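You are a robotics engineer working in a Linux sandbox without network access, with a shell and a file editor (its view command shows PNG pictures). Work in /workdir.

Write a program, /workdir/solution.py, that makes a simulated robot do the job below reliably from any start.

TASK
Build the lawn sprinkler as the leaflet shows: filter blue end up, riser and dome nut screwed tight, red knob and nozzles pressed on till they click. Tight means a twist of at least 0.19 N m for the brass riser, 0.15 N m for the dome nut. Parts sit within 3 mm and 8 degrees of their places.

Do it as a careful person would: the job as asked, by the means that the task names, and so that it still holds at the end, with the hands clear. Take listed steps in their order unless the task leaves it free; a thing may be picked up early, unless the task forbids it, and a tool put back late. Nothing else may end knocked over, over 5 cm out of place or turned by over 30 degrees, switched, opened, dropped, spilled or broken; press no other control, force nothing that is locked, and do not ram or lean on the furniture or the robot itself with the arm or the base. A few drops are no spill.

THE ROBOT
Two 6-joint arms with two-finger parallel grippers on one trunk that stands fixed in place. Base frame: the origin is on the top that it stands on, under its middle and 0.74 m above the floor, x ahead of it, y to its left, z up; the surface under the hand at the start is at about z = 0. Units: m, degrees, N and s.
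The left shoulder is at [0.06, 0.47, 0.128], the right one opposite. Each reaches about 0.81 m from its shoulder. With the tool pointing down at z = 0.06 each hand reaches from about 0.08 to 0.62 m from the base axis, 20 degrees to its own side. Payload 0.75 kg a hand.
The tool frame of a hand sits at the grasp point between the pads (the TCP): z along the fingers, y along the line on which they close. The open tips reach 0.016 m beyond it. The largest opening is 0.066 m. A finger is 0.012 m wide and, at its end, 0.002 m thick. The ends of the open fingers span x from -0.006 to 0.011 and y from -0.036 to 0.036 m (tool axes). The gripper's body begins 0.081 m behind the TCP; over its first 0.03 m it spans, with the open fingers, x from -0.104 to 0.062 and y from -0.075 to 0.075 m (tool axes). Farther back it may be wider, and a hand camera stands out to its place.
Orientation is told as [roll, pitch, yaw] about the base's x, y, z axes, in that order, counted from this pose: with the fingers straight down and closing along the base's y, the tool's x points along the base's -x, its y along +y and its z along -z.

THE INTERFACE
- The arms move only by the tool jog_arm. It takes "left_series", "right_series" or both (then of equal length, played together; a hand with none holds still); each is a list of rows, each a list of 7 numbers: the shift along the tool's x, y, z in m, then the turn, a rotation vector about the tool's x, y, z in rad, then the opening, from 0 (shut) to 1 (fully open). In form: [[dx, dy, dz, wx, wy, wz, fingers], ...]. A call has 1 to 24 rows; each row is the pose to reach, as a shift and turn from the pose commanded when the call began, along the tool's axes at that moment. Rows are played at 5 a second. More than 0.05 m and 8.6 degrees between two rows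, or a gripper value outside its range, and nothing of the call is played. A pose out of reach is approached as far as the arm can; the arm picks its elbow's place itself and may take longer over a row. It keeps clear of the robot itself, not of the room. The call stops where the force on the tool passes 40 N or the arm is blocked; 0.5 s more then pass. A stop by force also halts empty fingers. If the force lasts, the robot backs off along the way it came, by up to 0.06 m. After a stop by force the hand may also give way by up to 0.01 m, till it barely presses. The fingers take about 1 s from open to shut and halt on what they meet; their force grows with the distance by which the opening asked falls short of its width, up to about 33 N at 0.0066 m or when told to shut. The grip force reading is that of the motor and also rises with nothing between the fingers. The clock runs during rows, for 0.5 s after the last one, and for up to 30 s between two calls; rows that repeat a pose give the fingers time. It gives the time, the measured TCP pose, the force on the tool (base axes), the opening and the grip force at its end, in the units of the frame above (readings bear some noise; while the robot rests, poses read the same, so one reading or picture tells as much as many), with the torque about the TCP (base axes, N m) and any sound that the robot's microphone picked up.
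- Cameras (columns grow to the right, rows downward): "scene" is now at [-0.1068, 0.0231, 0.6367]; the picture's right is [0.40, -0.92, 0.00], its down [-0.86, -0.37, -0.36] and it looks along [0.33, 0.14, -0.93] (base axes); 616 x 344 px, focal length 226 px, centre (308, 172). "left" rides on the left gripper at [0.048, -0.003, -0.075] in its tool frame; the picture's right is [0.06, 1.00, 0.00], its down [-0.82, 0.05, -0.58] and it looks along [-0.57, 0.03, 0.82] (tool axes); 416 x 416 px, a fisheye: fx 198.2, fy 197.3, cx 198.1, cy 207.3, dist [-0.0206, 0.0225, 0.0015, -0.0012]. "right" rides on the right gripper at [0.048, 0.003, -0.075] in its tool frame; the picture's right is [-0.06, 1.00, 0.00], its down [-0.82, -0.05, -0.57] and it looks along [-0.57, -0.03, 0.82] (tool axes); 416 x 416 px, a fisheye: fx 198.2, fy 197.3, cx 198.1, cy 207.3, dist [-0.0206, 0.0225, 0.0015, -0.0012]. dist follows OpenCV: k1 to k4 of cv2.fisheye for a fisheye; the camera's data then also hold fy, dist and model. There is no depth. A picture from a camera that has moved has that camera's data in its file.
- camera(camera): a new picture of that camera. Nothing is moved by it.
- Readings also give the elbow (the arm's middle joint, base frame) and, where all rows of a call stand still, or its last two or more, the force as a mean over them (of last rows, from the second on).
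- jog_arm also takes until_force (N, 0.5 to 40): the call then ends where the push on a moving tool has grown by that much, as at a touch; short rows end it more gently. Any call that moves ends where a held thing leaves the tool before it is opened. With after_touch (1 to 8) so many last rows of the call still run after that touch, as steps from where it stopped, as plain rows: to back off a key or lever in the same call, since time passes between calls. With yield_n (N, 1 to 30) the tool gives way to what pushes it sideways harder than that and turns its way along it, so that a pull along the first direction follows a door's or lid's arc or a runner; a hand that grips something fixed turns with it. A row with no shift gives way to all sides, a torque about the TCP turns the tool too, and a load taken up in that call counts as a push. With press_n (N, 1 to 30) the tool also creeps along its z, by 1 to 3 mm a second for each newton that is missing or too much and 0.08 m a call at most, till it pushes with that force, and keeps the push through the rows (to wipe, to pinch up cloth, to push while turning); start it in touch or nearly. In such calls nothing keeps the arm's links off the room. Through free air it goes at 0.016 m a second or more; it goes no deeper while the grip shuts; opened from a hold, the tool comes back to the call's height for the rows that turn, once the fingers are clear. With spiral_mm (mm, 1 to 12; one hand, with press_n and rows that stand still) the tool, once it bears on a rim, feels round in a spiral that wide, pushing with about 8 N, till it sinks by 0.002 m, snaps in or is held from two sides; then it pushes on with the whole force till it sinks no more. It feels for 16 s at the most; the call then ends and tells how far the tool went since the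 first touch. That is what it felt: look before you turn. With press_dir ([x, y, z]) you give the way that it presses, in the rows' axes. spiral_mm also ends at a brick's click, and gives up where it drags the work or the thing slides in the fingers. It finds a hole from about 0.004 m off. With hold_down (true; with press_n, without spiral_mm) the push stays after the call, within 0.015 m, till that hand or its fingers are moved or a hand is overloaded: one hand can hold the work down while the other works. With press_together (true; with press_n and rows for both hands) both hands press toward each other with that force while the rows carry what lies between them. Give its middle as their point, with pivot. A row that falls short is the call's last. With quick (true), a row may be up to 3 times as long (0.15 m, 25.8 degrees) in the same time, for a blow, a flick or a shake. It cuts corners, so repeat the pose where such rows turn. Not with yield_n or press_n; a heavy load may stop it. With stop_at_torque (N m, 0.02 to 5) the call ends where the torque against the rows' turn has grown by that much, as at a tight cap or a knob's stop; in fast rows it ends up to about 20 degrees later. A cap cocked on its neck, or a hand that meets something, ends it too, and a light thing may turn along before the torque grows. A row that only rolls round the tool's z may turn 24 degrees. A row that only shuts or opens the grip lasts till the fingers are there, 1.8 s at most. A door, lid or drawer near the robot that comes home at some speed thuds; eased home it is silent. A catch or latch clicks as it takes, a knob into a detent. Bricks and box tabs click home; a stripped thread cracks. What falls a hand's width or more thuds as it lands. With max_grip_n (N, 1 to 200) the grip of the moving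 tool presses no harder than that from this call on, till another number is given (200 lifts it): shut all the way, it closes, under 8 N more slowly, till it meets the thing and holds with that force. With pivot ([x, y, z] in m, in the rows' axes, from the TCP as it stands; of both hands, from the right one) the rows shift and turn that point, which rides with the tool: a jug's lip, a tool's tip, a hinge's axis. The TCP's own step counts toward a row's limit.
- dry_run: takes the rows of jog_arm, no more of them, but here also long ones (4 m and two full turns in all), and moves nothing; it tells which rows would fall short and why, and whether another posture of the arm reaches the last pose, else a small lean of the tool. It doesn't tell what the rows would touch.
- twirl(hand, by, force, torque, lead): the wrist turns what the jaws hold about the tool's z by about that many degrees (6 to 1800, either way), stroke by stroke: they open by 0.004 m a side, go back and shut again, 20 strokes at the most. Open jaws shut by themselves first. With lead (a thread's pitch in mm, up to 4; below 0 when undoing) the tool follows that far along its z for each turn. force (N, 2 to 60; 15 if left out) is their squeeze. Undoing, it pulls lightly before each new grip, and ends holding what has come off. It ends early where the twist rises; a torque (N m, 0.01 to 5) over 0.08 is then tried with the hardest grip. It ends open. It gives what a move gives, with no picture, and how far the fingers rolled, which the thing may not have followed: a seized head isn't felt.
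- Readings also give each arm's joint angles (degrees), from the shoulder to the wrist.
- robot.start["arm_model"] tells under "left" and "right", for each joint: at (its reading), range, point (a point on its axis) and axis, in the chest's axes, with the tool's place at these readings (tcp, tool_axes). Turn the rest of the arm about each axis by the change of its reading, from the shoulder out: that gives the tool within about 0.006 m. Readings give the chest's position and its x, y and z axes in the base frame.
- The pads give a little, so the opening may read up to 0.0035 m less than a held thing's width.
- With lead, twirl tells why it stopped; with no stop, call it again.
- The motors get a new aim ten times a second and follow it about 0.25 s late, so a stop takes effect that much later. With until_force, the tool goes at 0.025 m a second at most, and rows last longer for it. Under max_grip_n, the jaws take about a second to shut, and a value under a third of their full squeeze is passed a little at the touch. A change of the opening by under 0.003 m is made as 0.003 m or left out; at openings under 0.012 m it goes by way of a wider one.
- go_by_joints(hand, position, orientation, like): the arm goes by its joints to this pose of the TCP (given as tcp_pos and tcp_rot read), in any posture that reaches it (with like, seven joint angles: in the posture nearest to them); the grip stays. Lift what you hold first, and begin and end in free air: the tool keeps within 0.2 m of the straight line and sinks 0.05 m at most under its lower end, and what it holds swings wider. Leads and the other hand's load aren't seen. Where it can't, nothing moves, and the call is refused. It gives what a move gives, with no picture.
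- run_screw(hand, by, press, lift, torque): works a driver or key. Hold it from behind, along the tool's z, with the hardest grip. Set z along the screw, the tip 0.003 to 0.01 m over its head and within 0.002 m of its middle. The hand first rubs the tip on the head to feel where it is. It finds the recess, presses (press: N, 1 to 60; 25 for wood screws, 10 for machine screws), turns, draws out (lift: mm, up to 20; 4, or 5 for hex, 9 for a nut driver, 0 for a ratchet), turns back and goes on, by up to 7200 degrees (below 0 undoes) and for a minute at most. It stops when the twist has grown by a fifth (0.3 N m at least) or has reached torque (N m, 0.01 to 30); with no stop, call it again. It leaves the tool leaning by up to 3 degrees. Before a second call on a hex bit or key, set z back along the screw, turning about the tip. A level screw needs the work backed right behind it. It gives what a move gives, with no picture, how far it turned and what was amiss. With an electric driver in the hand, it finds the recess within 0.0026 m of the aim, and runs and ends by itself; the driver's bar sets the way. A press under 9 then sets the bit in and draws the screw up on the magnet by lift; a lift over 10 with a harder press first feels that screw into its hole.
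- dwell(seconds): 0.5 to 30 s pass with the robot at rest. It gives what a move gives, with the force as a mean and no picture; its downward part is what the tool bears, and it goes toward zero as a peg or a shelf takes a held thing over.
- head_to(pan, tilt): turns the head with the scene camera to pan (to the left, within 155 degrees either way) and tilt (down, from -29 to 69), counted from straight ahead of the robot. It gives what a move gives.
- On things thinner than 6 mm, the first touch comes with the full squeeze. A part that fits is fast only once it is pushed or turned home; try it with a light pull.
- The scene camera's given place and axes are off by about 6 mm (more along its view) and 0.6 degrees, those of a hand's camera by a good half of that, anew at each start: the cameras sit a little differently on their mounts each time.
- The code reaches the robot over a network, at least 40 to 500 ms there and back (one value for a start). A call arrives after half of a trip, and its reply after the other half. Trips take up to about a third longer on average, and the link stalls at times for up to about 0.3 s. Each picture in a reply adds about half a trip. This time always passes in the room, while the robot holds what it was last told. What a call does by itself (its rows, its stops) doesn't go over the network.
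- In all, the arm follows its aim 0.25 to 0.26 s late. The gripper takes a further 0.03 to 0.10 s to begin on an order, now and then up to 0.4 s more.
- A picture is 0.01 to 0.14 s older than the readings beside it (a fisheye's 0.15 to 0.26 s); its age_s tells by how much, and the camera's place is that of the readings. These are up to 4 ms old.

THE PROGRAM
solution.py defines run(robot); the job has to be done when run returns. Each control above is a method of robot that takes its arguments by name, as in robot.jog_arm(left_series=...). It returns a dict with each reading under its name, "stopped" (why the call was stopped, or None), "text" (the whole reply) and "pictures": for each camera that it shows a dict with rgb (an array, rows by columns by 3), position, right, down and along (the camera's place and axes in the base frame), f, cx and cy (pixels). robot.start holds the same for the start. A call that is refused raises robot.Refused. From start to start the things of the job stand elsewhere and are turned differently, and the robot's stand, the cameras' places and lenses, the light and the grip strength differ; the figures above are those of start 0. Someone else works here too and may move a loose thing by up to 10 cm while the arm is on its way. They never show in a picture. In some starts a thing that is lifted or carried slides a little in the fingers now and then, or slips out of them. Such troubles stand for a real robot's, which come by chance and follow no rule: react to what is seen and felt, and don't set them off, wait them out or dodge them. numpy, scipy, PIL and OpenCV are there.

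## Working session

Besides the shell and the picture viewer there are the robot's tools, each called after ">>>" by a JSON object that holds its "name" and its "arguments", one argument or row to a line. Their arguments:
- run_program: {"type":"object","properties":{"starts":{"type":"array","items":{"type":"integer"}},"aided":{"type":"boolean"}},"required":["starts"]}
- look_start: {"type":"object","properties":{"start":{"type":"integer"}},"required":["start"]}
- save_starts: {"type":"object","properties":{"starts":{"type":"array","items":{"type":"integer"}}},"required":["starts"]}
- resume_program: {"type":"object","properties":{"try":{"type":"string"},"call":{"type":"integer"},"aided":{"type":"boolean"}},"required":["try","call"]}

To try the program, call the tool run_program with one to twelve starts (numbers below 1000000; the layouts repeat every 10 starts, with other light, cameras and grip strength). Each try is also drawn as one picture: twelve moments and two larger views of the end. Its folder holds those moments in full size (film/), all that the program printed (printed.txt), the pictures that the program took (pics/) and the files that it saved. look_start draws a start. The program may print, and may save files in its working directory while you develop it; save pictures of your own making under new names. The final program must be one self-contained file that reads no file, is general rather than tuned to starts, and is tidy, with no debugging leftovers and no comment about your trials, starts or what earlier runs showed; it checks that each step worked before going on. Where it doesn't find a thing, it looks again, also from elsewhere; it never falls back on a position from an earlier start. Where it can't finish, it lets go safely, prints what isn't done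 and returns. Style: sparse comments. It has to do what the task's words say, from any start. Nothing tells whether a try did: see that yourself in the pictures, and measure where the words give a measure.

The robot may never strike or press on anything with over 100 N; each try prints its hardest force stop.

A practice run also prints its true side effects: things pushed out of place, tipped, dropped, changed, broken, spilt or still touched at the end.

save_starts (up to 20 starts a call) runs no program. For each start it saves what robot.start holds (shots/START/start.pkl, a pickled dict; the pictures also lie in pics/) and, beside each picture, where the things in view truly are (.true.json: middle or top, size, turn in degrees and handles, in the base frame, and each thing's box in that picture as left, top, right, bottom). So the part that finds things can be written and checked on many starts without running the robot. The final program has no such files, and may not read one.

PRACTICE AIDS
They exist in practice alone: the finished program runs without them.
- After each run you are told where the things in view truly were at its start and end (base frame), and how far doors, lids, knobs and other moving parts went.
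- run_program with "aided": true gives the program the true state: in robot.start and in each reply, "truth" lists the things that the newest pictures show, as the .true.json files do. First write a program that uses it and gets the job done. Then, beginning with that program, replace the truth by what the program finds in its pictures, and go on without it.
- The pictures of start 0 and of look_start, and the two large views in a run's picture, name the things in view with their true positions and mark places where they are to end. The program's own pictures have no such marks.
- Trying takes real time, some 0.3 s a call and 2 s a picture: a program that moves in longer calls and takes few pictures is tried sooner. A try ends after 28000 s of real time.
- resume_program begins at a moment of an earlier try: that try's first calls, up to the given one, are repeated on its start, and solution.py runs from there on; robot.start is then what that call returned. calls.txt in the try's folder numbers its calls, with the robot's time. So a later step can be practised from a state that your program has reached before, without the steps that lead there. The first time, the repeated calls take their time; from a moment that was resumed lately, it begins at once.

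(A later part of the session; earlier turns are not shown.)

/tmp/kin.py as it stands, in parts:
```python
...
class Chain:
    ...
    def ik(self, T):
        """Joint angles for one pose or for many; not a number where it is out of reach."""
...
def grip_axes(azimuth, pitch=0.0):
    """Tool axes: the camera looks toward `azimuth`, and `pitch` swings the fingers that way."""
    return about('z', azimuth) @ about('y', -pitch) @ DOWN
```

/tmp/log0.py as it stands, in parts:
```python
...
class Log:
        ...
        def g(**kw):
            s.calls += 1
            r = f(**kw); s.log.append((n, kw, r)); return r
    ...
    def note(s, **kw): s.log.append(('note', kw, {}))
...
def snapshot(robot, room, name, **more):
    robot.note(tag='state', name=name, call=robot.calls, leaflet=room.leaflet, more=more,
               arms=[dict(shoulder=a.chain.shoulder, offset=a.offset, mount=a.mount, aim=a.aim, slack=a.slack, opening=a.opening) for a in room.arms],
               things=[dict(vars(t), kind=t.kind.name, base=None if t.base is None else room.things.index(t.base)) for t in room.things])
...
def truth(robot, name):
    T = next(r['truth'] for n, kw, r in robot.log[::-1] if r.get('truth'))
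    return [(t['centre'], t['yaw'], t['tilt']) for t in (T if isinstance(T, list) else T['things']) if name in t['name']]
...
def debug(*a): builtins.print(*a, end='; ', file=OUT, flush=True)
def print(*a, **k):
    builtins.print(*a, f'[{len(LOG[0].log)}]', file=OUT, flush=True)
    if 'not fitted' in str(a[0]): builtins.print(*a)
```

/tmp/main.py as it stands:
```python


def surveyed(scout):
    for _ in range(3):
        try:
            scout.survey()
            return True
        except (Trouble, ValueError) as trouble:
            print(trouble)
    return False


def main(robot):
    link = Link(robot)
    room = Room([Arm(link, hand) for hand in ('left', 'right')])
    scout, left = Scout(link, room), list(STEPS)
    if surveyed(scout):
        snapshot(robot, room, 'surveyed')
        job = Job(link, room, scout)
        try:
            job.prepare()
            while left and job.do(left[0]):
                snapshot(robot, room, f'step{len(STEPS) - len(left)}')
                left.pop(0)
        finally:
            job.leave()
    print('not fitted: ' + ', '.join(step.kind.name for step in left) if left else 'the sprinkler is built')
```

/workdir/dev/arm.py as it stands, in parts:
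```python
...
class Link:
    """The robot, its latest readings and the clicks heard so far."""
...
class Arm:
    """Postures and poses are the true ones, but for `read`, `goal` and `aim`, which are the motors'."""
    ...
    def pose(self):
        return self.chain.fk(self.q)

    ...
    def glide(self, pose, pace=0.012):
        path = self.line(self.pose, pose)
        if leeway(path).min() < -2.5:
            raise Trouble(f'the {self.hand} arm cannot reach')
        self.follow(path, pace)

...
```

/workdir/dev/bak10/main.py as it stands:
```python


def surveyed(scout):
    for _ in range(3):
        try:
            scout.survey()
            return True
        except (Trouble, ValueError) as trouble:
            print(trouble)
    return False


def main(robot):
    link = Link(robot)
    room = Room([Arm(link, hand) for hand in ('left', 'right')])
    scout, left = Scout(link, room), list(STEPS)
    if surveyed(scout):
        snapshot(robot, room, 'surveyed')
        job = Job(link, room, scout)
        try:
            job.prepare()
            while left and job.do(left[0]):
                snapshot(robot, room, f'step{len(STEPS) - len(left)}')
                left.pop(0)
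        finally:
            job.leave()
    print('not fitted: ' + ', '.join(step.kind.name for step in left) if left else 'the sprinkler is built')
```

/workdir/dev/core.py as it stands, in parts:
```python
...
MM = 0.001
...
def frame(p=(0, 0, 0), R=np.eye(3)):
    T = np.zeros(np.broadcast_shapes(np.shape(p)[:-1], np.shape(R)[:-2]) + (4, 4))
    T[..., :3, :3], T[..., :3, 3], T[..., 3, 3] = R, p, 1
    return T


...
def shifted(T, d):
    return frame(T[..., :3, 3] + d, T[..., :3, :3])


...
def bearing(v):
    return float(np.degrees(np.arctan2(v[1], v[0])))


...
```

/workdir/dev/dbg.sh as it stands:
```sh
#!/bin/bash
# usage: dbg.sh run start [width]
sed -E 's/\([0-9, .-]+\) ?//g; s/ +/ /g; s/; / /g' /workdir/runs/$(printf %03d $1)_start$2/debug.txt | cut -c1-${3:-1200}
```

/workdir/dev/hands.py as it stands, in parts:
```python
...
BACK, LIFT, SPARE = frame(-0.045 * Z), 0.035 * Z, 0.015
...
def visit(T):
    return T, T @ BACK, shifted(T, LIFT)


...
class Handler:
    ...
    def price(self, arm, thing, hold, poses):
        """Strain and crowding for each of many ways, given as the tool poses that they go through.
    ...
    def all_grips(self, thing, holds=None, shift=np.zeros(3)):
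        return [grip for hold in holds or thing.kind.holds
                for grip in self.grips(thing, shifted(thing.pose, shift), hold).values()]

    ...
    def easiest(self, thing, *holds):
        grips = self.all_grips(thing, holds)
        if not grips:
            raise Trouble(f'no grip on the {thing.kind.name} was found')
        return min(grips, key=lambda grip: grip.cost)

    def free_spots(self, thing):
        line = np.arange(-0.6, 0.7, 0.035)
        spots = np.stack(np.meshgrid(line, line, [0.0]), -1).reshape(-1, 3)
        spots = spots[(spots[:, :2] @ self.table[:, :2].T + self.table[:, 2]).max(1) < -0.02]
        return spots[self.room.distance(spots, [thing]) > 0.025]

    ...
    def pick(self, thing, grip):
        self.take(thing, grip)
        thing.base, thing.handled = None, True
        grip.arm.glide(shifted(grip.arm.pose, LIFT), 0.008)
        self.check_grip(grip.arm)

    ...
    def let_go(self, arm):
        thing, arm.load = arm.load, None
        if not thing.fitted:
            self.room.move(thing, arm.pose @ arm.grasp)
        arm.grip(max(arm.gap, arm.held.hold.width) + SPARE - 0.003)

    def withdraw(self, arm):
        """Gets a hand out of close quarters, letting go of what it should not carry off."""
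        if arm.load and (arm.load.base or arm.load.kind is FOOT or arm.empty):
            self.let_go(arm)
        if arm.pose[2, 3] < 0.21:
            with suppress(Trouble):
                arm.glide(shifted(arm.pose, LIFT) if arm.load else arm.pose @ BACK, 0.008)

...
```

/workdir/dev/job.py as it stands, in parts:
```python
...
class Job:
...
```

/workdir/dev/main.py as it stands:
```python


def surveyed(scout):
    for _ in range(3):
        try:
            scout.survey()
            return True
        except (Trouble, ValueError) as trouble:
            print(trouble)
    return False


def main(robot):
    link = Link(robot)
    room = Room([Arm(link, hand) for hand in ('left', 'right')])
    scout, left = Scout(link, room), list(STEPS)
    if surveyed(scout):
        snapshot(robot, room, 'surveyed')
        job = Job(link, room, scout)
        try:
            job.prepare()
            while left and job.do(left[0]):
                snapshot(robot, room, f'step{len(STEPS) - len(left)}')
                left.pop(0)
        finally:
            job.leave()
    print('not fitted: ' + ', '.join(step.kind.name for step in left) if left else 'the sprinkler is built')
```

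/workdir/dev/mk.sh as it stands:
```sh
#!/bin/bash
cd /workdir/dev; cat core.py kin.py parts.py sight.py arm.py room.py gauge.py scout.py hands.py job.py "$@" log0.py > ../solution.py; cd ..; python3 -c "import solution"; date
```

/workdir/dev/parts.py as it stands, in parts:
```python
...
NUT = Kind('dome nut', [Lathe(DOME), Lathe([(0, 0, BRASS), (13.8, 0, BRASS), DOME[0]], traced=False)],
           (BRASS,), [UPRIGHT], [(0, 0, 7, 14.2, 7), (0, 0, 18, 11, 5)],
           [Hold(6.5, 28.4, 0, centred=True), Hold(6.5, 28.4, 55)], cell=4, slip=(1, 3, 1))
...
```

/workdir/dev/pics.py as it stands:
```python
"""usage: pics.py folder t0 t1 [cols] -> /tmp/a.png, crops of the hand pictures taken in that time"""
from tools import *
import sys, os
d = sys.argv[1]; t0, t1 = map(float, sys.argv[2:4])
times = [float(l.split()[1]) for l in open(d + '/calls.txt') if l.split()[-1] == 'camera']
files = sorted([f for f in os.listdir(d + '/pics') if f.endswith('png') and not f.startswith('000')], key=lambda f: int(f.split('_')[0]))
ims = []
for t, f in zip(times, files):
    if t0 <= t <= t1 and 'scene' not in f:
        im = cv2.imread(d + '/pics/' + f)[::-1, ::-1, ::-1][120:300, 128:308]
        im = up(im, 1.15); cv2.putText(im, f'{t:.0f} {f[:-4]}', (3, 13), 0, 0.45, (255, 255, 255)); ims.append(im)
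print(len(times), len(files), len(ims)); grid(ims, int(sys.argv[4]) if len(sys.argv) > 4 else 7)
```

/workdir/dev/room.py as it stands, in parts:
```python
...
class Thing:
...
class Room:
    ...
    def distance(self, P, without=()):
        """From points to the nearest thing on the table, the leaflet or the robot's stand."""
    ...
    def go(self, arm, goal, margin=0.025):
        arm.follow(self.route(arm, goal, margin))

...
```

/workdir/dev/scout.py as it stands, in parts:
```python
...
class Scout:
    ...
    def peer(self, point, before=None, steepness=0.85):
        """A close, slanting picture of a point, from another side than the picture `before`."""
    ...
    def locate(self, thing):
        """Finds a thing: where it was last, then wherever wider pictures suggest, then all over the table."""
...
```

>>> {"name": "run_program", "arguments": {
  "starts": [101,103,106,110,112,114,115,118,119]
}}

```text
start 101: the program ran to its end; ended at 2360 s after 1176 calls; force stops 0; side effects: none; picture: runs/050_start101/film.png
truly, at the start (base frame, m): sprinkler foot middle [0.347, 0.125, 0.023], turned 134.0 degrees; water filter middle [0.439, -0.097, 0.018], turned 47.0 degrees; nylon bush middle [0.17, -0.082, 0.018], turned 35.0 degrees; nylon bush middle [0.211, -0.054, 0.018], turned 35.0 degrees; sprinkler rotor middle [0.52, 0.339, 0.016], turned 32.0 degrees; brass riser middle [0.547, 0.035, 0.013], turned -88.0 degrees; spray nozzle middle [0.483, 0.183, 0.008], turned 161.0 degrees; spray nozzle middle [0.479, -0.01, 0.008], turned 53.0 degrees; spray nozzle middle [0.596, 0.22, 0.008], turned 158.0 degrees; dome nut middle [0.419, -0.041, 0.012], turned -31.0 degrees; flow knob middle [0.387, -0.13, 0.008],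 turned -137.0 degrees; leaflet middle [0.223, 0.302, 0.133], turned 58.0 degrees; parts board middle [0.213, -0.052, 0.01], turned 35.0 degrees
truly, at the end (base frame, m): sprinkler foot middle [0.347, 0.125, 0.023], turned 134.0 degrees; nylon bush middle [0.362, 0.11, 0.134], turned 146.0 degrees; sprinkler rotor middle [0.372, 0.096, 0.118], turned -143.0 degrees; brass riser middle [0.362, 0.11, 0.091], turned 122.0 degrees; spray nozzle middle [0.701, 0.243, 0.008], turned 127.0 degrees; spray nozzle middle [0.479, -0.01, 0.008], turned 53.0 degrees; spray nozzle middle [0.596, 0.22, 0.008], turned 158.0 degrees; dome nut middle [0.539, 0.061, 0.013], turned -132.0 degrees; flow knob middle [0.319, 0.155, 0.044], turned -126.0 degrees
the right camera did not see the foot well enough
the red knob is in place
the filter is in place
the riser is in place
the bush is in place
the rotor is in place
the bush is not where it was
the bush is not where it was
the left arm was held up: stopped in row 12 (left hand): the held thing left the tool; the commanded pose is now the measured one
the bush is in place
the right arm was held up: stopped in row 4 (right hand): the held thing left the tool; the commanded pose is now the measured one
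the right arm was held up: stopped in row 12 (right hand): the held thing left the tool; the commanded pose is now the measured one
the dome nut is not in the fingers
the dome nut is not in the fingers
the dome nut is not in the fingers
no grip on the dome nut was found
no grip on the dome nut was found
no grip on the dome nut was found
the dome nut could not be fitted
not fitted: dome nut, nozzle, nozzle, nozzle

start 103: the simulator could not run this start; take another

start 106: the program ran to its end; ended at 1798 s after 1130 calls; force stops 0; side effects: none; picture: runs/050_start106/film.png
truly, at the start (base frame, m): sprinkler foot middle [0.191, 0.141, 0.023], turned -138.0 degrees; water filter middle [0.287, 0.236, 0.018], turned 124.0 degrees; nylon bush middle [0.398, 0.469, 0.018], turned -112.0 degrees; nylon bush middle [0.38, 0.423, 0.018], turned -112.0 degrees; sprinkler rotor middle [0.028, -0.174, 0.016], turned 146.0 degrees; brass riser middle [0.141, 0.334, 0.013], turned -4.0 degrees; spray nozzle middle [0.037, 0.165, 0.008], turned -126.0 degrees; spray nozzle middle [-0.019, 0.211, 0.008], turned 99.0 degrees; spray nozzle middle [0.093, -0.022, 0.008], turned -139.0 degrees; dome nut middle [0.191, 0.42, 0.012], turned -55.0 degrees; flow knob middle [0.442, 0.353, 0.008], turned 166.0 degrees; parts board middle [0.379, 0.421, 0.01], turned -112.0 degrees
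truly, at the end (base frame, m): sprinkler foot middle [0.191, 0.143, 0.023], turned -140.0 degrees; sprinkler rotor middle [0.191, 0.156, 0.118], turned 91.0 degrees; brass riser middle [0.207, 0.156, 0.091], turned -180.0 degrees; spray nozzle middle [0.243, 0.098, 0.137], turned 33.0 degrees; spray nozzle middle [0.24, 0.216, 0.137], turned 109.0 degrees; spray nozzle middle [0.14, 0.155, 0.137], turned 22.0 degrees; dome nut middle [0.207, 0.156, 0.151], turned 50.0 degrees; flow knob middle [0.16, 0.116, 0.044], turned 164.0 degrees
the red knob is in place
the filter is in place
the riser is in place
the bush is in place
the rotor is in place
the bush is in place
the dome nut is in place
the nozzle is not where it was
the nozzle is in place
the nozzle is in place
the nozzle is in place
the sprinkler is built

start 110: the program ran to its end; ended at 1920 s after 1005 calls; force stops 0; side effects: none; picture: runs/050_start110/film.png
truly, at the start (base frame, m): sprinkler foot middle [0.157, 0.073, 0.023], turned -90.0 degrees; water filter middle [0.09, -0.241, 0.018], turned -89.0 degrees; nylon bush middle [0.354, -0.164, 0.018], turned 108.0 degrees; nylon bush middle [0.339, -0.117, 0.018], turned 108.0 degrees; sprinkler rotor middle [0.313, 0.336, 0.016], turned -76.0 degrees; brass riser middle [0.03, -0.11, 0.013], turned -17.0 degrees; spray nozzle middle [0.278, 0.195, 0.008], turned -6.0 degrees; spray nozzle middle [0.196, 0.524, 0.008], turned 153.0 degrees; spray nozzle middle [0.201, 0.211, 0.008], turned 16.0 degrees; dome nut middle [0.346, 0.085, 0.012], turned -105.0 degrees; flow knob middle [0.216, -0.259, 0.008], turned -132.0 degrees; parts board middle [0.338, -0.115, 0.01], turned 108.0 degrees
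truly, at the end (base frame, m): sprinkler foot middle [0.199, 0.075, 0.023], turned -88.0 degrees; nylon bush middle [0.197, 0.096, 0.134], turned 79.0 degrees; sprinkler rotor middle [0.203, 0.112, 0.118], turned -21.0 degrees; brass riser middle [0.198, 0.096, 0.091], turned -115.0 degrees; spray nozzle middle [0.221, 0.16, 0.137], turned 32.0 degrees; spray nozzle middle [0.13, 0.085, 0.137], turned 71.0 degrees; spray nozzle middle [0.24, 0.044, 0.137], turned 31.0 degrees; dome nut middle [0.198, 0.096, 0.151], turned -61.0 degrees; flow knob middle [0.2, 0.034, 0.044], turned -172.0 degrees
the red knob is in place
the filter is in place
the riser is in place
the bush is in place
the rotor is in place
the bush is in place
the dome nut is in place
the nozzle is in place
the nozzle is in place
the nozzle is in place
the sprinkler is built

start 112: the program ran to its end; ended at 2147 s after 1114 calls; force stops 0; side effects: none; picture: runs/050_start112/film.png
truly, at the start (base frame, m): sprinkler foot middle [0.296, 0.021, 0.023], turned 43.0 degrees; water filter middle [0.681, -0.21, 0.018], turned -162.0 degrees; nylon bush middle [0.628, -0.181, 0.018], turned 96.0 degrees; nylon bush middle [0.623, -0.132, 0.018], turned 96.0 degrees; sprinkler rotor middle [0.11, 0.235, 0.016], turned -124.0 degrees; brass riser middle [0.376, -0.125, 0.013], turned -168.0 degrees; spray nozzle middle [0.486, 0.055, 0.008], turned -156.0 degrees; spray nozzle middle [0.387, 0.159, 0.008], turned -126.0 degrees; spray nozzle middle [0.138, 0.115, 0.008], turned 35.0 degrees; dome nut middle [0.52, -0.396, 0.012], turned -43.0 degrees; flow knob middle [0.461, -0.275, 0.008], turned 24.0 degrees; leaflet middle [0.176, -0.263, 0.133], turned 144.0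 degrees; parts board middle [0.622, -0.13, 0.01], turned 96.0 degrees
truly, at the end (base frame, m): sprinkler foot middle [0.295, 0.02, 0.023], turned 43.0 degrees; sprinkler rotor middle [0.296, 0.003, 0.118], turned -100.0 degrees; brass riser middle [0.28, 0.006, 0.091], turned 60.0 degrees; spray nozzle middle [0.236, -0.046, 0.137], turned 95.0 degrees; spray nozzle middle [0.256, 0.07, 0.137], turned 32.0 degrees; spray nozzle middle [0.346, -0.005, 0.137], turned -17.0 degrees; dome nut middle [0.28, 0.006, 0.151], turned -178.0 degrees; flow knob middle [0.325, 0.048, 0.044], turned 23.0 degrees
the red knob is in place
the filter is in place
the riser is in place
the bush is in place
the rotor is in place
the bush is in place
the dome nut is in place
the nozzle is in place
the nozzle is in place
the nozzle is in place
the sprinkler is built

start 114: the program ran to its end; ended at 2117 s after 1078 calls; force stops 0; side effects: none; picture: runs/050_start114/film.png
truly, at the start (base frame, m): sprinkler foot middle [0.418, 0.098, 0.023], turned 34.0 degrees; water filter middle [0.279, 0.137, 0.007], turned -26.0 degrees; nylon bush middle [0.22, -0.199, 0.018], turned 35.0 degrees; nylon bush middle [0.261, -0.17, 0.018], turned 35.0 degrees; sprinkler rotor middle [0.5, 0.338, 0.016], turned 36.0 degrees; brass riser middle [0.278, -0.008, 0.013], turned -57.0 degrees; spray nozzle middle [0.43, -0.111, 0.008], turned 7.0 degrees; spray nozzle middle [0.658, 0.294, 0.008], turned -145.0 degrees; dome nut middle [0.176, -0.021, 0.012], turned 37.0 degrees; flow knob middle [0.191, 0.107, 0.008], turned -102.0 degrees; parts board middle [0.263, -0.169, 0.01], turned 35.0 degrees
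truly, at the end (base frame, m): sprinkler foot middle [0.415, 0.098, 0.023], turned 32.0 degrees; nylon bush middle [0.398, 0.086, 0.134], turned 97.0 degrees; sprinkler rotor middle [0.415, 0.088, 0.118], turned -83.0 degrees; brass riser middle [0.398, 0.087, 0.091], turned -121.0 degrees; spray nozzle middle [0.371, 0.024, 0.137], turned 11.0 degrees; spray nozzle middle [0.466, 0.094, 0.137], turned 20.0 degrees; spray nozzle middle [0.358, 0.141, 0.137], turned 116.0 degrees; dome nut middle [0.398, 0.087, 0.151], turned 112.0 degrees; flow knob middle [0.45, 0.12, 0.044], turned -43.0 degrees
the red knob is in place
the filter is in place
the riser is in place
the bush is in place
the rotor is in place
the bush is in place
the dome nut is in place
the nozzle is in place
the nozzle is in place
the nozzle is in place
the sprinkler is built

start 115: the program ran to its end; ended at 2018 s after 1211 calls; force stops 0; side effects: none; picture: runs/050_start115/film.png
truly, at the start (base frame, m): sprinkler foot middle [0.318, 0.022, 0.023], turned -44.0 degrees; water filter middle [0.299, -0.126, 0.018], turned -99.0 degrees; nylon bush middle [0.531, -0.18, 0.018], turned 127.0 degrees; nylon bush middle [0.501, -0.139, 0.018], turned 127.0 degrees; sprinkler rotor middle [0.133, 0.171, 0.016], turned -128.0 degrees; brass riser middle [0.518, -0.263, 0.013], turned -54.0 degrees; spray nozzle middle [0.16, 0.34, 0.008], turned 23.0 degrees; spray nozzle middle [0.075, 0.01, 0.008], turned -69.0 degrees; spray nozzle middle [0.099, 0.345, 0.008], turned 23.0 degrees; dome nut middle [0.598, -0.139, 0.012], turned 161.0 degrees; flow knob middle [0.397, -0.219, 0.008], turned -31.0 degrees; leaflet middle [0.183, -0.297, 0.133], turned 150.0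 degrees
truly, at the end (base frame, m): sprinkler foot middle [0.312, 0.021, 0.023], turned -48.0 degrees; nylon bush middle [0.297, 0.037, 0.134], turned 150.0 degrees; sprinkler rotor middle [0.312, 0.028, 0.118], turned -121.0 degrees; brass riser middle [0.298, 0.036, 0.091], turned -4.0 degrees; spray nozzle middle [0.238, 0.003, 0.137], turned 52.0 degrees; spray nozzle middle [0.298, 0.104, 0.137], turned -42.0 degrees; spray nozzle middle [0.356, 0.002, 0.137], turned 45.0 degrees; dome nut middle [0.298, 0.036, 0.151], turned -80.0 degrees; flow knob middle [0.339, -0.01, 0.044], turned -114.0 degrees
the red knob is in place
the filter is in place
the right arm was held up: stopped in row 10 (right hand): the held thing left the tool; the commanded pose is now the measured one
the riser is in place
the bush is in place
the rotor is in place
the bush is in place
the dome nut is in place
the nozzle is in place
the nozzle is in place
the nozzle is not where it was
no grip on the nozzle was found
the nozzle is in place
the sprinkler is built

start 118: the program ran to its end; ended at 2272 s after 1414 calls; force stops 0; side effects: none; picture: runs/050_start118/film.png
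truly, at the start (base frame, m): sprinkler foot middle [0.291, 0.113, 0.023], turned -103.0 degrees; water filter middle [0.038, -0.141, 0.018], turned -26.0 degrees; nylon bush middle [0.108, -0.168, 0.018], turned 92.0 degrees; nylon bush middle [0.107, -0.118, 0.018], turned 92.0 degrees; sprinkler rotor middle [0.009, 0.271, 0.016], turned 147.0 degrees; brass riser middle [0.287, -0.371, 0.013], turned -149.0 degrees; spray nozzle middle [0.215, 0.282, 0.008], turned 121.0 degrees; spray nozzle middle [0.06, 0.124, 0.008], turned -175.0 degrees; spray nozzle middle [0.321, 0.274, 0.008], turned 87.0 degrees; dome nut middle [0.193, -0.333, 0.012], turned 75.0 degrees; flow knob middle [-0.008, -0.297, 0.008], turned 178.0 degrees
truly, at the end (base frame, m): sprinkler foot middle [0.291, 0.113, 0.023], turned -103.0 degrees; sprinkler rotor middle [0.29, 0.118, 0.118], turned 159.0 degrees; brass riser middle [0.296, 0.133, 0.091], turned 121.0 degrees; spray nozzle middle [0.254, 0.187, 0.137], turned 52.0 degrees; spray nozzle middle [0.272, 0.071, 0.137], turned 4.0 degrees; spray nozzle middle [0.364, 0.144, 0.137], turned 125.0 degrees; dome nut middle [0.296, 0.133, 0.151], turned -56.0 degrees; flow knob middle [0.282, 0.073, 0.044], turned 148.0 degrees
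the red knob is in place
the filter is in place
the riser is in place
the bush is in place
the rotor is in place
the bush is in place
the dome nut is in place
the nozzle is in place
the nozzle is in place
the nozzle is in place
the sprinkler is built

start 119: the program ran to its end; ended at 2179 s after 1272 calls; force stops 0; side effects: none; picture: runs/050_start119/film.png
truly, at the start (base frame, m): sprinkler foot middle [0.392, 0.111, 0.023], turned 42.0 degrees; water filter middle [0.517, -0.015, 0.018], turned -119.0 degrees; nylon bush middle [0.146, -0.129, 0.018], turned 73.0 degrees; nylon bush middle [0.161, -0.081, 0.018], turned 73.0 degrees; sprinkler rotor middle [0.479, 0.415, 0.016], turned -113.0 degrees; brass riser middle [0.149, -0.26, 0.013], turned 157.0 degrees; spray nozzle middle [0.609, 0.204, 0.008], turned 141.0 degrees; spray nozzle middle [0.315, 0.211, 0.008], turned 143.0 degrees; spray nozzle middle [0.663, 0.076, 0.008], turned 43.0 degrees; dome nut middle [0.47, 0.006, 0.012], turned -120.0 degrees; flow knob middle [0.203, 0.071, 0.008], turned 150.0 degrees; leaflet middle [0.142, 0.254, 0.133], turned 37.0 degrees; parts board middle [0.161, -0.079, 0.01], turned 73.0 degrees
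truly, at the end (base frame, m): sprinkler foot middle [0.382, 0.108, 0.023], turned 33.0 degrees; nylon bush middle [0.365, 0.096, 0.134], turned 85.0 degrees; sprinkler rotor middle [0.356, 0.082, 0.118], turned 147.0 degrees; brass riser middle [0.364, 0.096, 0.091], turned 111.0 degrees; spray nozzle middle [0.334, 0.157, 0.137], turned 110.0 degrees; spray nozzle middle [0.433, 0.093, 0.137], turned 168.0 degrees; spray nozzle middle [0.328, 0.04, 0.137], turned -101.0 degrees; dome nut middle [0.364, 0.096, 0.151], turned -110.0 degrees; flow knob middle [0.416, 0.13, 0.044], turned 173.0 degrees
the nozzle is not where it was
the red knob is in place
the filter is in place
the riser is in place
the bush is in place
the left arm was held up: stopped in row 6 (left hand): the held thing left the tool; the commanded pose is now the measured one
the rotor is in place
the bush is in place
the dome nut is in place
the nozzle is in place
the nozzle is in place
the nozzle is in place
the sprinkler is built
```

View /workdir/runs/050_start101/film.png

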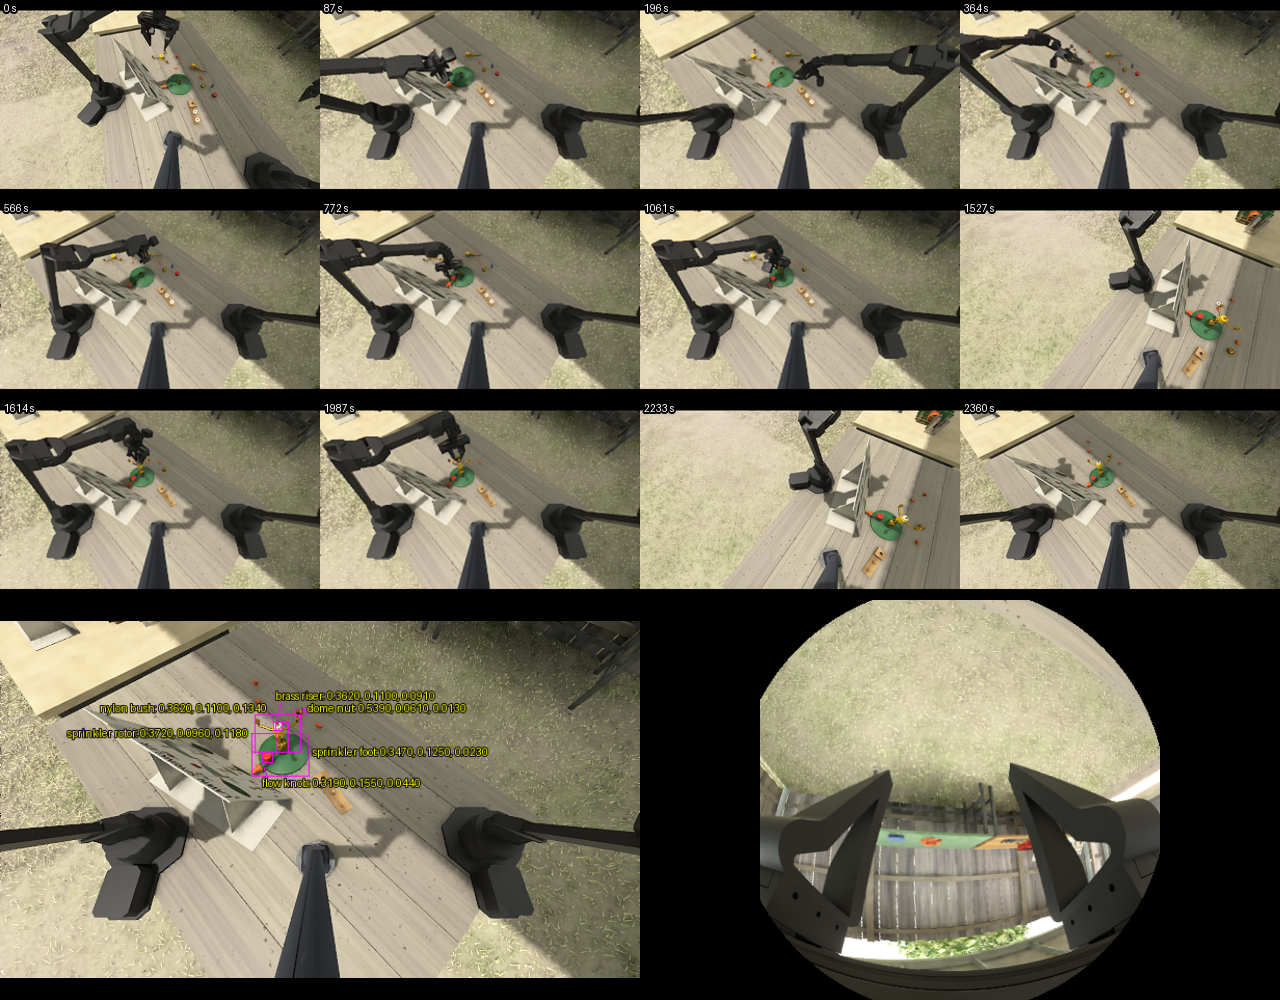

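```bash
cd /workdir/dev; export PYTHONPATH=$PYTHONPATH:.; grep -v "jog_arm$" ../runs/050_start101/calls.txt | awk '$2>1250 {printf "%s%s ", int($2), ($4=="camera" ? "" : substr($4,1,2))}'; echo; sed -n '155,175p' parts.py
```

```text
1265 1276 1279 1297 1346 1359 1372 1386 1389 1393 1397 1407 1420 1431 1434 1438 1442 1455 1458 1472go 1486 1497 1509 1520 1527he 1527 1530he 1530 1532he 1532 1537 1545 1552 1559 1562 1564 1578 1619 1632 1635 1654go 1669 1685 1688 1691 1704 1706 1721go 1737 1751 1755 1771 1787 1789 1809 1833 1835 1848 1879go 1895 1910 1917 1942 1947 1952 1955 1969 2002go 2043 2056 2066 2078 2088 2092 2094 2107 2148go 2186 2200 2213 2225 2233he 2233 2236he 2236 2238he 2239 2244 2247 2267 2282 2294 2297 2314 2328 2342 2348 
ROTOR = Kind('rotor', [Lathe([(0, 0, BRASS), (16, 0, BRASS), (16, 28, BRASS), (4.6, 28, DARK), (4.6, 1, DARK),
                              (0, 1, DARK)])]
             + [Lathe([(3.55, 10, BRASS), (3.55, 64, BRASS)], (0, 0, 5.8), b) for b in BARBS]
             + [Lathe([(0, 5, BRASS), (3.6, 5, BRASS), (3.6, 20, BRASS), (7.9, 20, BRASS), (7.9, 23.8, BRASS),
                       (3.05, 23.8, BRASS), (3.05, 31.6, BRASS), (0, 31.6, BRASS)], b) for b in BARBS],
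             (BRASS,), [(np.eye(4), 120)],
             [(0, 0, 14, 16, 14)] + [(*(f * b[:2]), z, r, h) for b in BARBS for f, z, r, h in (
                 (0.35, 6, 6, 3.5), (0.55, 6, 6, 3.5), (0.75, 6, 6, 3.5), (1, 13, 8, 11), (1, 28, 3, 4))],
             [Hold(19, 32, 25), Hold(19, 32, 55)], cell=4)
HUB = Hold(19, 32, 0, centred=True)
DOME = [(13.8, 11, BRASS), (13, 15.1, BRASS), (10.6, 18.7, BRASS), (6.9, 21.4, BRASS), (2.4, 22.8, BRASS),
        (0, 23, BRASS)]
# The nut's wall mirrors the table while it stands, so its outline is no guide then.
NUT = Kind('dome nut', [Lathe(DOME), Lathe([(0, 0, BRASS), (13.8, 0, BRASS), DOME[0]], traced=False)],
           (BRASS,), [UPRIGHT], [(0, 0, 7, 14.2, 7), (0, 0, 18, 11, 5)],
           [Hold(6.5, 28.4, 0, centred=True), Hold(6.5, 28.4, 55)], cell=4, slip=(1, 3, 1))
# Toppled, it lies past level. A quarter turn leaves it aslant, and from there it drops onto its base.
ASLANT = turn(Y, 34) @ Z
NUT.guises.append(Kind(
    'dome nut', [Lathe([(0, 0, DARK), (3.6, 0, BRASS), (14, 0, BRASS), (14, 11, BRASS)] + DOME[1:],
                       13.6 * Z - 7 * ASLANT, ASLANT)],
```

```bash
cd /workdir/dev; export PYTHONPATH=$PYTHONPATH:.; sed -n '175,180p' parts.py; sed -i 's/\[120:300, 128:308\]/[110:350, 98:338]/; s/up(im, 1.15)/up(im, 0.85)/' pics.py; python3 pics.py ../runs/050_start101 1700 2300 7
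```

```text
                       13.6 * Z - 7 * ASLANT, ASLANT)],
    (BRASS,), [(lying(15.7, 13.6), 360)], [(0, 0, 14, 15, 14)], [NUT.final, Hold(13.6, 28.4, 140, (0, 180))], cell=4,
    slip=(2, 2, 3), proper=NUT))
NOZZLE = Kind('nozzle', [Lathe([(0, 0, ORANGE), (7.9, 0, ORANGE), (7.9, 15, ORANGE), (4.8, 21, ORANGE),
                                (0, 21, ORANGE)])],
              (ORANGE,), [(lying(8, 10), 360), UPRIGHT], [(0, 0, 5, 8, 5), (0, 0, 15.5, 8, 5.5)],
236 236 38
```

View /tmp/a.png

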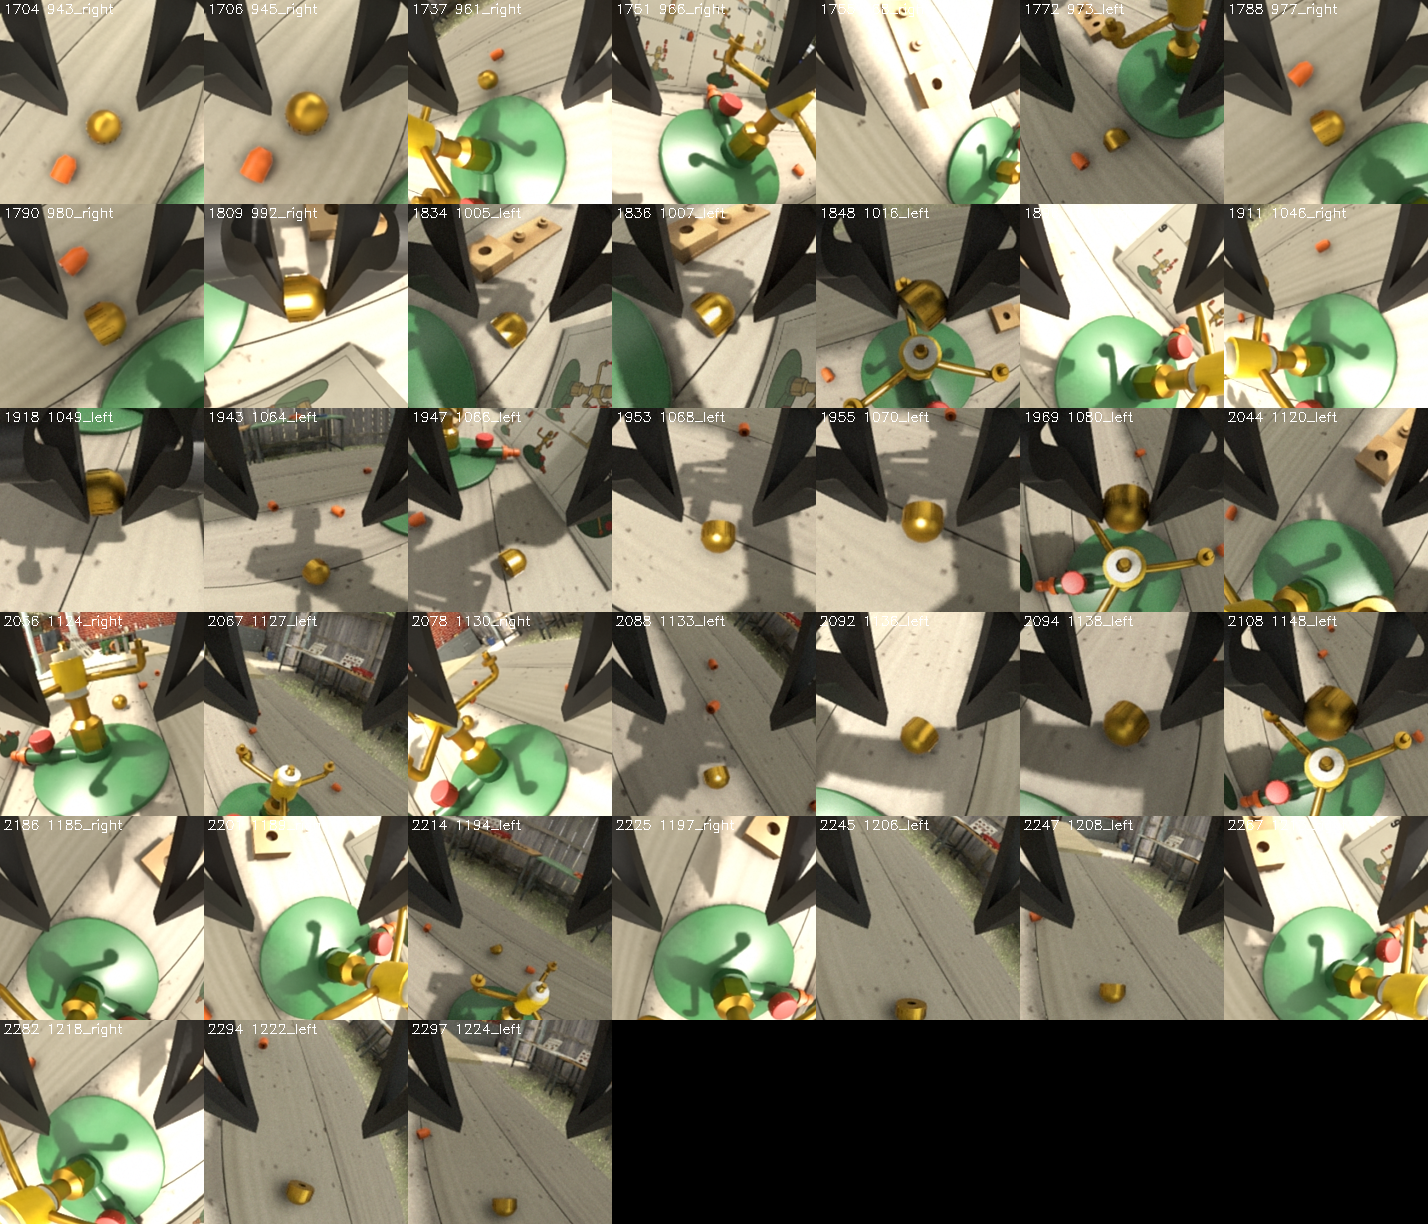

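```bash
cd /workdir/dev; export PYTHONPATH=$PYTHONPATH:.; ./mk.sh main.py; python3 pics.py ../runs/050_start101 1340 1600 7; sed -n '1,112p' sight.py | grep -n "^def scan" -A48
```

```text
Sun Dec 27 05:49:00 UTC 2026
236 236 26
54:def scan(views, kind, centre, radius, allowed=None, count=4, ground=None):
55-    """Likely poses of a kind of thing on the table around a point, as (score, pose), best first."""
56-    found = []
57-    for stance in kind.stances:
58-        line = np.arange(-radius, radius, stance.cell)
59-        spots = np.stack(np.meshgrid(centre[0] + line, centre[1] + line, [0.0]), -1).reshape(-1, 3)
60-        spots = spots[np.linalg.norm(spots[:, :2] - centre[:2], axis=1) <= radius]
61-        colour = stance.marks[0][0]
62-        hint = in_parts(lambda part: tint(views, spread_out(stance.core, part, ground), colour, False)[0], spots)
63-        spots = spots[np.argsort(-hint)[:min(1500, (hint > 0.15).sum())]]
64-        if allowed and len(spots):
65-            spots = spots[allowed(spots * [1, 1, 0])]
66-        if not len(spots):
67-            continue
68-        step = 15 if kind.bulk[:, 3].max() + np.ptp(kind.bulk[:, :3]) > 0.05 else 30
69-        spots = np.vstack([spots + [0, 0, a] for a in np.arange(0, max(stance.period, 1), step)])
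70-        score = partial(likeness, views, stance.marks, ground=ground)
71-        values = in_parts(score, spots)
72-        for _ in range(count):
73-            k = values.argmax()
74-            if values[k] < 0.1:
75-                break
76-            value, spot = climb(score, spots[k], np.array([stance.cell, stance.cell, step * bool(stance.period)]) / 2)
77-            found.append((value, place_of(spot) @ stance.pose))
78-            values[np.linalg.norm(spots[:, :2] - spots[k, :2], axis=1) < 0.015] = 0
79-    return sorted(found, key=lambda f: -f[0])
80-
81-
82-def find_leaflet(view):
83-    """Score and pose of the leaflet, found by its green drawings."""
84-    a = np.radians(np.arange(0, 360, 45))
85-
86-    def rings(grow, add):
87-        u = DRAWINGS[:, :1] + (DRAWINGS[:, 2:3] * grow + add) * np.cos(a)
88-        v = DRAWINGS[:, 1:2] + (DRAWINGS[:, 3:] * grow + add) * np.sin(a)
89-        return np.stack([0.1015 - v * 0.5, u - 0.003, v * 0.866], -1).reshape(-1, 3)
90-
91-    inner, outer = rings(0.6, 0), rings(1, 0.012)
92-    score = partial(likeness, [view], [(GREEN, inner, outer)])
93-    spots, yaws = [np.zeros((0, 3))], np.arange(0, 360, 4.0)
94-    _, _, stats, middles = cv2.connectedComponentsWithStats((view.colour[..., GREEN] > 0.5).astype(np.uint8))
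95-    blobs = [k for k in np.argsort(-stats[:, 4])[1:16] if stats[k, 4] > 8]
96-    for ray in view.rays(middles[blobs]) @ view.pose[:3, :3].T:
97-        for mark in inner.reshape(-1, len(a), 3).mean(1)[[0, 2, 6, 7]]:
98-            if ray[2] < -0.2:
99-                p = view.pose[:3, 3] + ray * (mark[2] - view.pose[2, 3]) / ray[2]
100-                spots.append(np.column_stack([(p - about('z', yaws) @ mark)[:, :2], yaws]))
101-    spots = np.vstack(spots)
102-    facing = ((view.pose[:2, 3] - spots[:, :2]) * heading(spots[:, 2])[:2].T).sum(1) > -0.35
```

View /tmp/a.png

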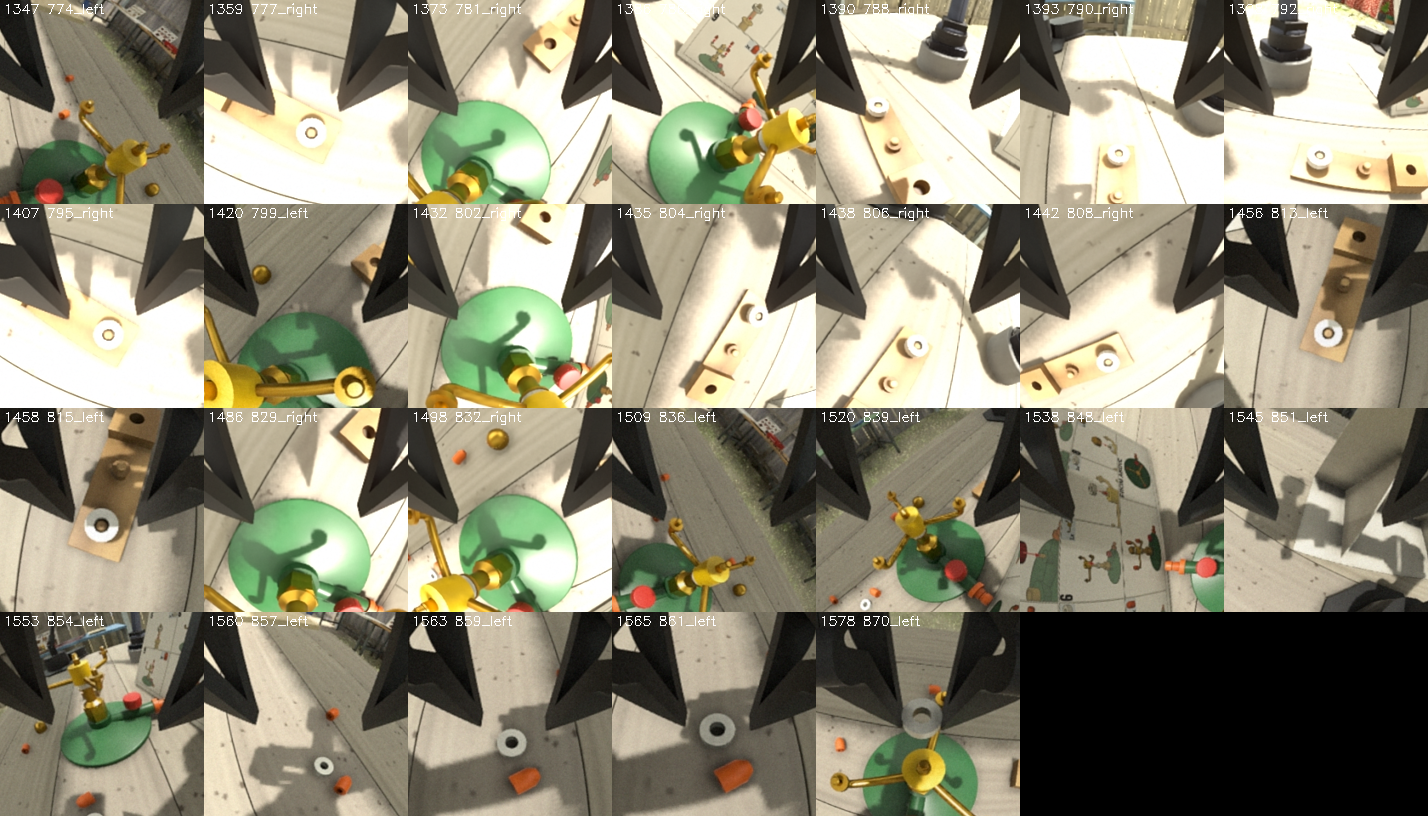

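>>> {"name": "run_program", "arguments": {
  "starts": [101],
  "aided": true
}}

```text
start 101: the program ran to its end; ended at 2448 s after 1432 calls; force stops 0; side effects: none; picture: runs/051_start101/film.png
truly, at the start (base frame, m): sprinkler foot middle [0.347, 0.125, 0.023], turned 134.0 degrees; water filter middle [0.439, -0.097, 0.018], turned 47.0 degrees; nylon bush middle [0.17, -0.082, 0.018], turned 35.0 degrees; nylon bush middle [0.211, -0.054, 0.018], turned 35.0 degrees; sprinkler rotor middle [0.52, 0.339, 0.016], turned 32.0 degrees; brass riser middle [0.547, 0.035, 0.013], turned -88.0 degrees; spray nozzle middle [0.483, 0.183, 0.008], turned 161.0 degrees; spray nozzle middle [0.479, -0.01, 0.008], turned 53.0 degrees; spray nozzle middle [0.596, 0.22, 0.008], turned 158.0 degrees; dome nut middle [0.419, -0.041, 0.012], turned -31.0 degrees; flow knob middle [0.387, -0.13, 0.008], turned -137.0 degrees; leaflet middle [0.223, 0.302, 0.133], turned 58.0 degrees; parts board middle [0.213, -0.052, 0.01], turned 35.0 degrees
truly, at the end (base frame, m): sprinkler foot middle [0.347, 0.125, 0.023], turned 134.0 degrees; sprinkler rotor middle [0.368, 0.126, 0.118], turned -19.0 degrees; brass riser middle [0.362, 0.11, 0.091], turned -117.0 degrees; spray nozzle middle [0.407, 0.058, 0.137], turned -42.0 degrees; spray nozzle middle [0.296, 0.097, 0.137], turned 0.0 degrees; spray nozzle middle [0.385, 0.174, 0.137], turned 110.0 degrees; dome nut middle [0.362, 0.11, 0.151], turned -66.0 degrees; flow knob middle [0.319, 0.154, 0.044], turned -126.0 degrees
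```

```bash
cd /workdir/dev; export PYTHONPATH=$PYTHONPATH:.; ./dbg.sh 51 101 260 | sed 's/; r [0-9]* [-0-9.]*//g' | head -20; cat > r3.py <<'E'


def topple(job, nut):
    H, room = job.hands, job.room
    grip = H.easiest(nut); H.pick(nut, grip); arm = grip.arm
    best = None
    for _ in range(400):
        spot = H.free_spots(nut); p = spot[room.random.integers(len(spot))]
        if room.distance(p[None], [nut])[0] < 0.06: continue
        az = room.random.uniform(0, 360)
        pitch = grip.pitch - (95 if grip.pitch >= 0 else -95) if nut.kind is NUT else grip.pitch
        if nut.kind is not NUT: pitch = 0
        R = grip_axes(az, pitch); T = frame(p + 0.035 * Z - R @ grip.hold.pinch, R)
        c = H.price(arm, nut, grip.hold, visit(T[None]))[0]
        if c < 3: best = T; break
    room.go(arm, arm.chain.ik(shifted(best, LIFT))); arm.glide(best); H.let_go(arm); H.withdraw(arm)


def main(robot):
    link = Link(robot)
    room = Room([Arm(link, hand) for hand in ('left', 'right')])
    scout = Scout(link, room)
    surveyed(scout); snapshot(robot, room, 'surveyed')
    job = Job(link, room, scout); H = job.hands
    nut = next(t for t in room.things if t.kind is NUT)
    for n in range(6):
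        try:
            if nut.kind is NUT:
                grips = [g for g in H.all_grips(nut) if abs(g.pitch) >= 45]
                H.easiest = lambda thing, *holds: min(grips, key=lambda g: g.cost)
            topple(job, nut); vars(H).pop('easiest', None)
            scout.locate(nut)
            t = truth(robot, 'nut')[0]
            debug('found', NUT.guises.index(nut.kind), 'true tilt', t[2], 'off', ((nut.middle - t[0]) / MM).round(), 'yaw', t[1], round(bearing(nut.pose[:3, 2])))
            view = None
            for _ in range(4):
                view = scout.peer(np.array(t[0]), view)
                robot.note(tag='nutview')
            if (t[2] > 45) != (nut.kind is not NUT):
                nut.kind = NUT.guises[1]
                nut.pose = scout.spot(Thing(nut.kind, None), [view], np.array(t[0]), 0.03).pose
            print('round', n)
        except Exception as e:
            vars(H).pop('easiest', None); print(repr(e))
            for arm in room.arms:
                if arm.load: H.let_go(arm)
                H.withdraw(arm)
            scout.locate(nut)
E
./mk.sh main.py r3.py
```

```text
left [-0. -0.3 -0.12 0.79 0.36 1.7 ] [360.67 107.58] 133.7 right [-0.01 0.3 0.31 1.24 -0.07 2.08] [356.02 112.28] 134.0 take red knob r 0 0.7 set [31. -0.] up take red knob l -5 0.8 gate [ 0.5 -0.2] left [ 0.6 -0.3 1.1] 9 36.0 0 13 34.5 1  the red knob is in p
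take filter r -25 0.8 gate [-0.2 -0.2] left [ 0.1 0.6 24.9] felt [-0.9 3.3 -1.7]  rise -0.9 0.84 the filter is in place [561]
take riser l 110 1.9 set [39. 24.]  take riser l -45 1.9 set [42. 31.] up take riser l 0 0.4 gate [-0.1 -0.4] left [-0.2 -0.3 5.1] r 294 3.3 r 299 2.9 r 299 2.4 -33:0.36 r 178 1.0 143:0.33 142:0.42  rise -0.4 0.72 the riser is in place [827]
take bush l -10 1.4 gate [ 0.3 -0.3] left [ 0. -0.7 1.2]  rise 0.7 0.36 the bush is in place [954]
take rotor l 0 0.4 the left arm was held up: stopped in row 6 (left hand): the held thing left the tool the commanded pose is now the measured one [976]
take rotor l 0 0.4 gate [-0. -0.1] left [ 0.5 -0.3 45.4] felt [ 0.6 -0.4 -1.8]  rise -1.1 0.78 the rotor is in place [1072]
take bush r -17 1.1 set [31. -0.] up take bush l 0 1.1 the bush is not seen in the fingers [1148]
set [45. 31.] up take bush l 0 0.9 gate [-0.4 0.6] left [-0.4 -0.6 -0.1]  rise 0.3 0.88 the bush is in place [1301]
take dome nut r 0 1.0 set [31. -0.] up take dome nut l 0 1.1 gate [-0.3 -0. ] left [-0.2 0.1 5.5] felt [-0.6 -0.2 3.4] r 234 2.1 r 299 5.1 r 299 3.8 r 304 3.8 r 299 0.2 r 299 -0.1 r 299 0.0 6:0.38 r 138 -0.5 121:0.20 120:0.16 119:0.13 117:0.18 115:0.18 114:0.1
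spin [8 8 8 7 7 7 2 7 7 8 8 8] take nozzle l 90 0.6 set [45. 23.]  take nozzle l -45 2.0 set [45. 24.] up take nozzle l -5 0.6 gate [0.2 0.2] left [ 0.6 -0.5 4.7] 0.1,0.3 1.3,1.7 1.4,1.7 1.3,1.7 1.4,1.8 1.5,2.0 1.8,2.2 1.9,2.2 2.9,2.2 3.3,2.2 5.3,3.0 5.5,3.0 6
set [42. 31.] up spin [8 8 8 7 7 7 2 7 7 8 8 8] take nozzle l -5 0.6 gate [-0.6 0.2] left [ 0.5 -0.7 3.8] 0.2,0.4 0.3,0.4 1.1,0.5 1.3,0.5 3.2,1.8 3.5,2.0 3.5,2.0 9 125.3 0 13 120.9 1  the nozzle is in place [2020]
spin [9 8 8 8 7 7 2 7 7 7 8 8] take nozzle l 110 0.9 set [48. 30.]  take nozzle l -45 2.0 set [45. 31.] up take nozzle l 0 0.6 gate [-0.3 0.1] left [ 1.5 -0.2 3. ] -0.1,0.2 -0.0,0.1 -0.0,0.1 0.0,0.1 0.1,0.1 0.2,0.2 0.3,-0.1 0.9,-0.1 1.4,0.1 1.4,0.1 2.6,-0.0 3.
spin [8 8 8 8 7 7 3 7 7 7 8 8] take nozzle r -70 1.1 set [ 31. -12.]  take nozzle l -45 2.2 set [38. 24.] up take nozzle l -5 0.6 gate [-0.1 0.4] left [ 0.3 -1.6 3.4] 0.0,0.1 0.0,0.1 -0.0,-0.1 -0.3,-0.4 -0.2,-0.4 0.4,-0.3 0.6,-0.3 1.8,-0.1 1.8,0.0 1.9,0.1 9 12
the sprinkler is built [2440]
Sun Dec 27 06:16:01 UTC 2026
```

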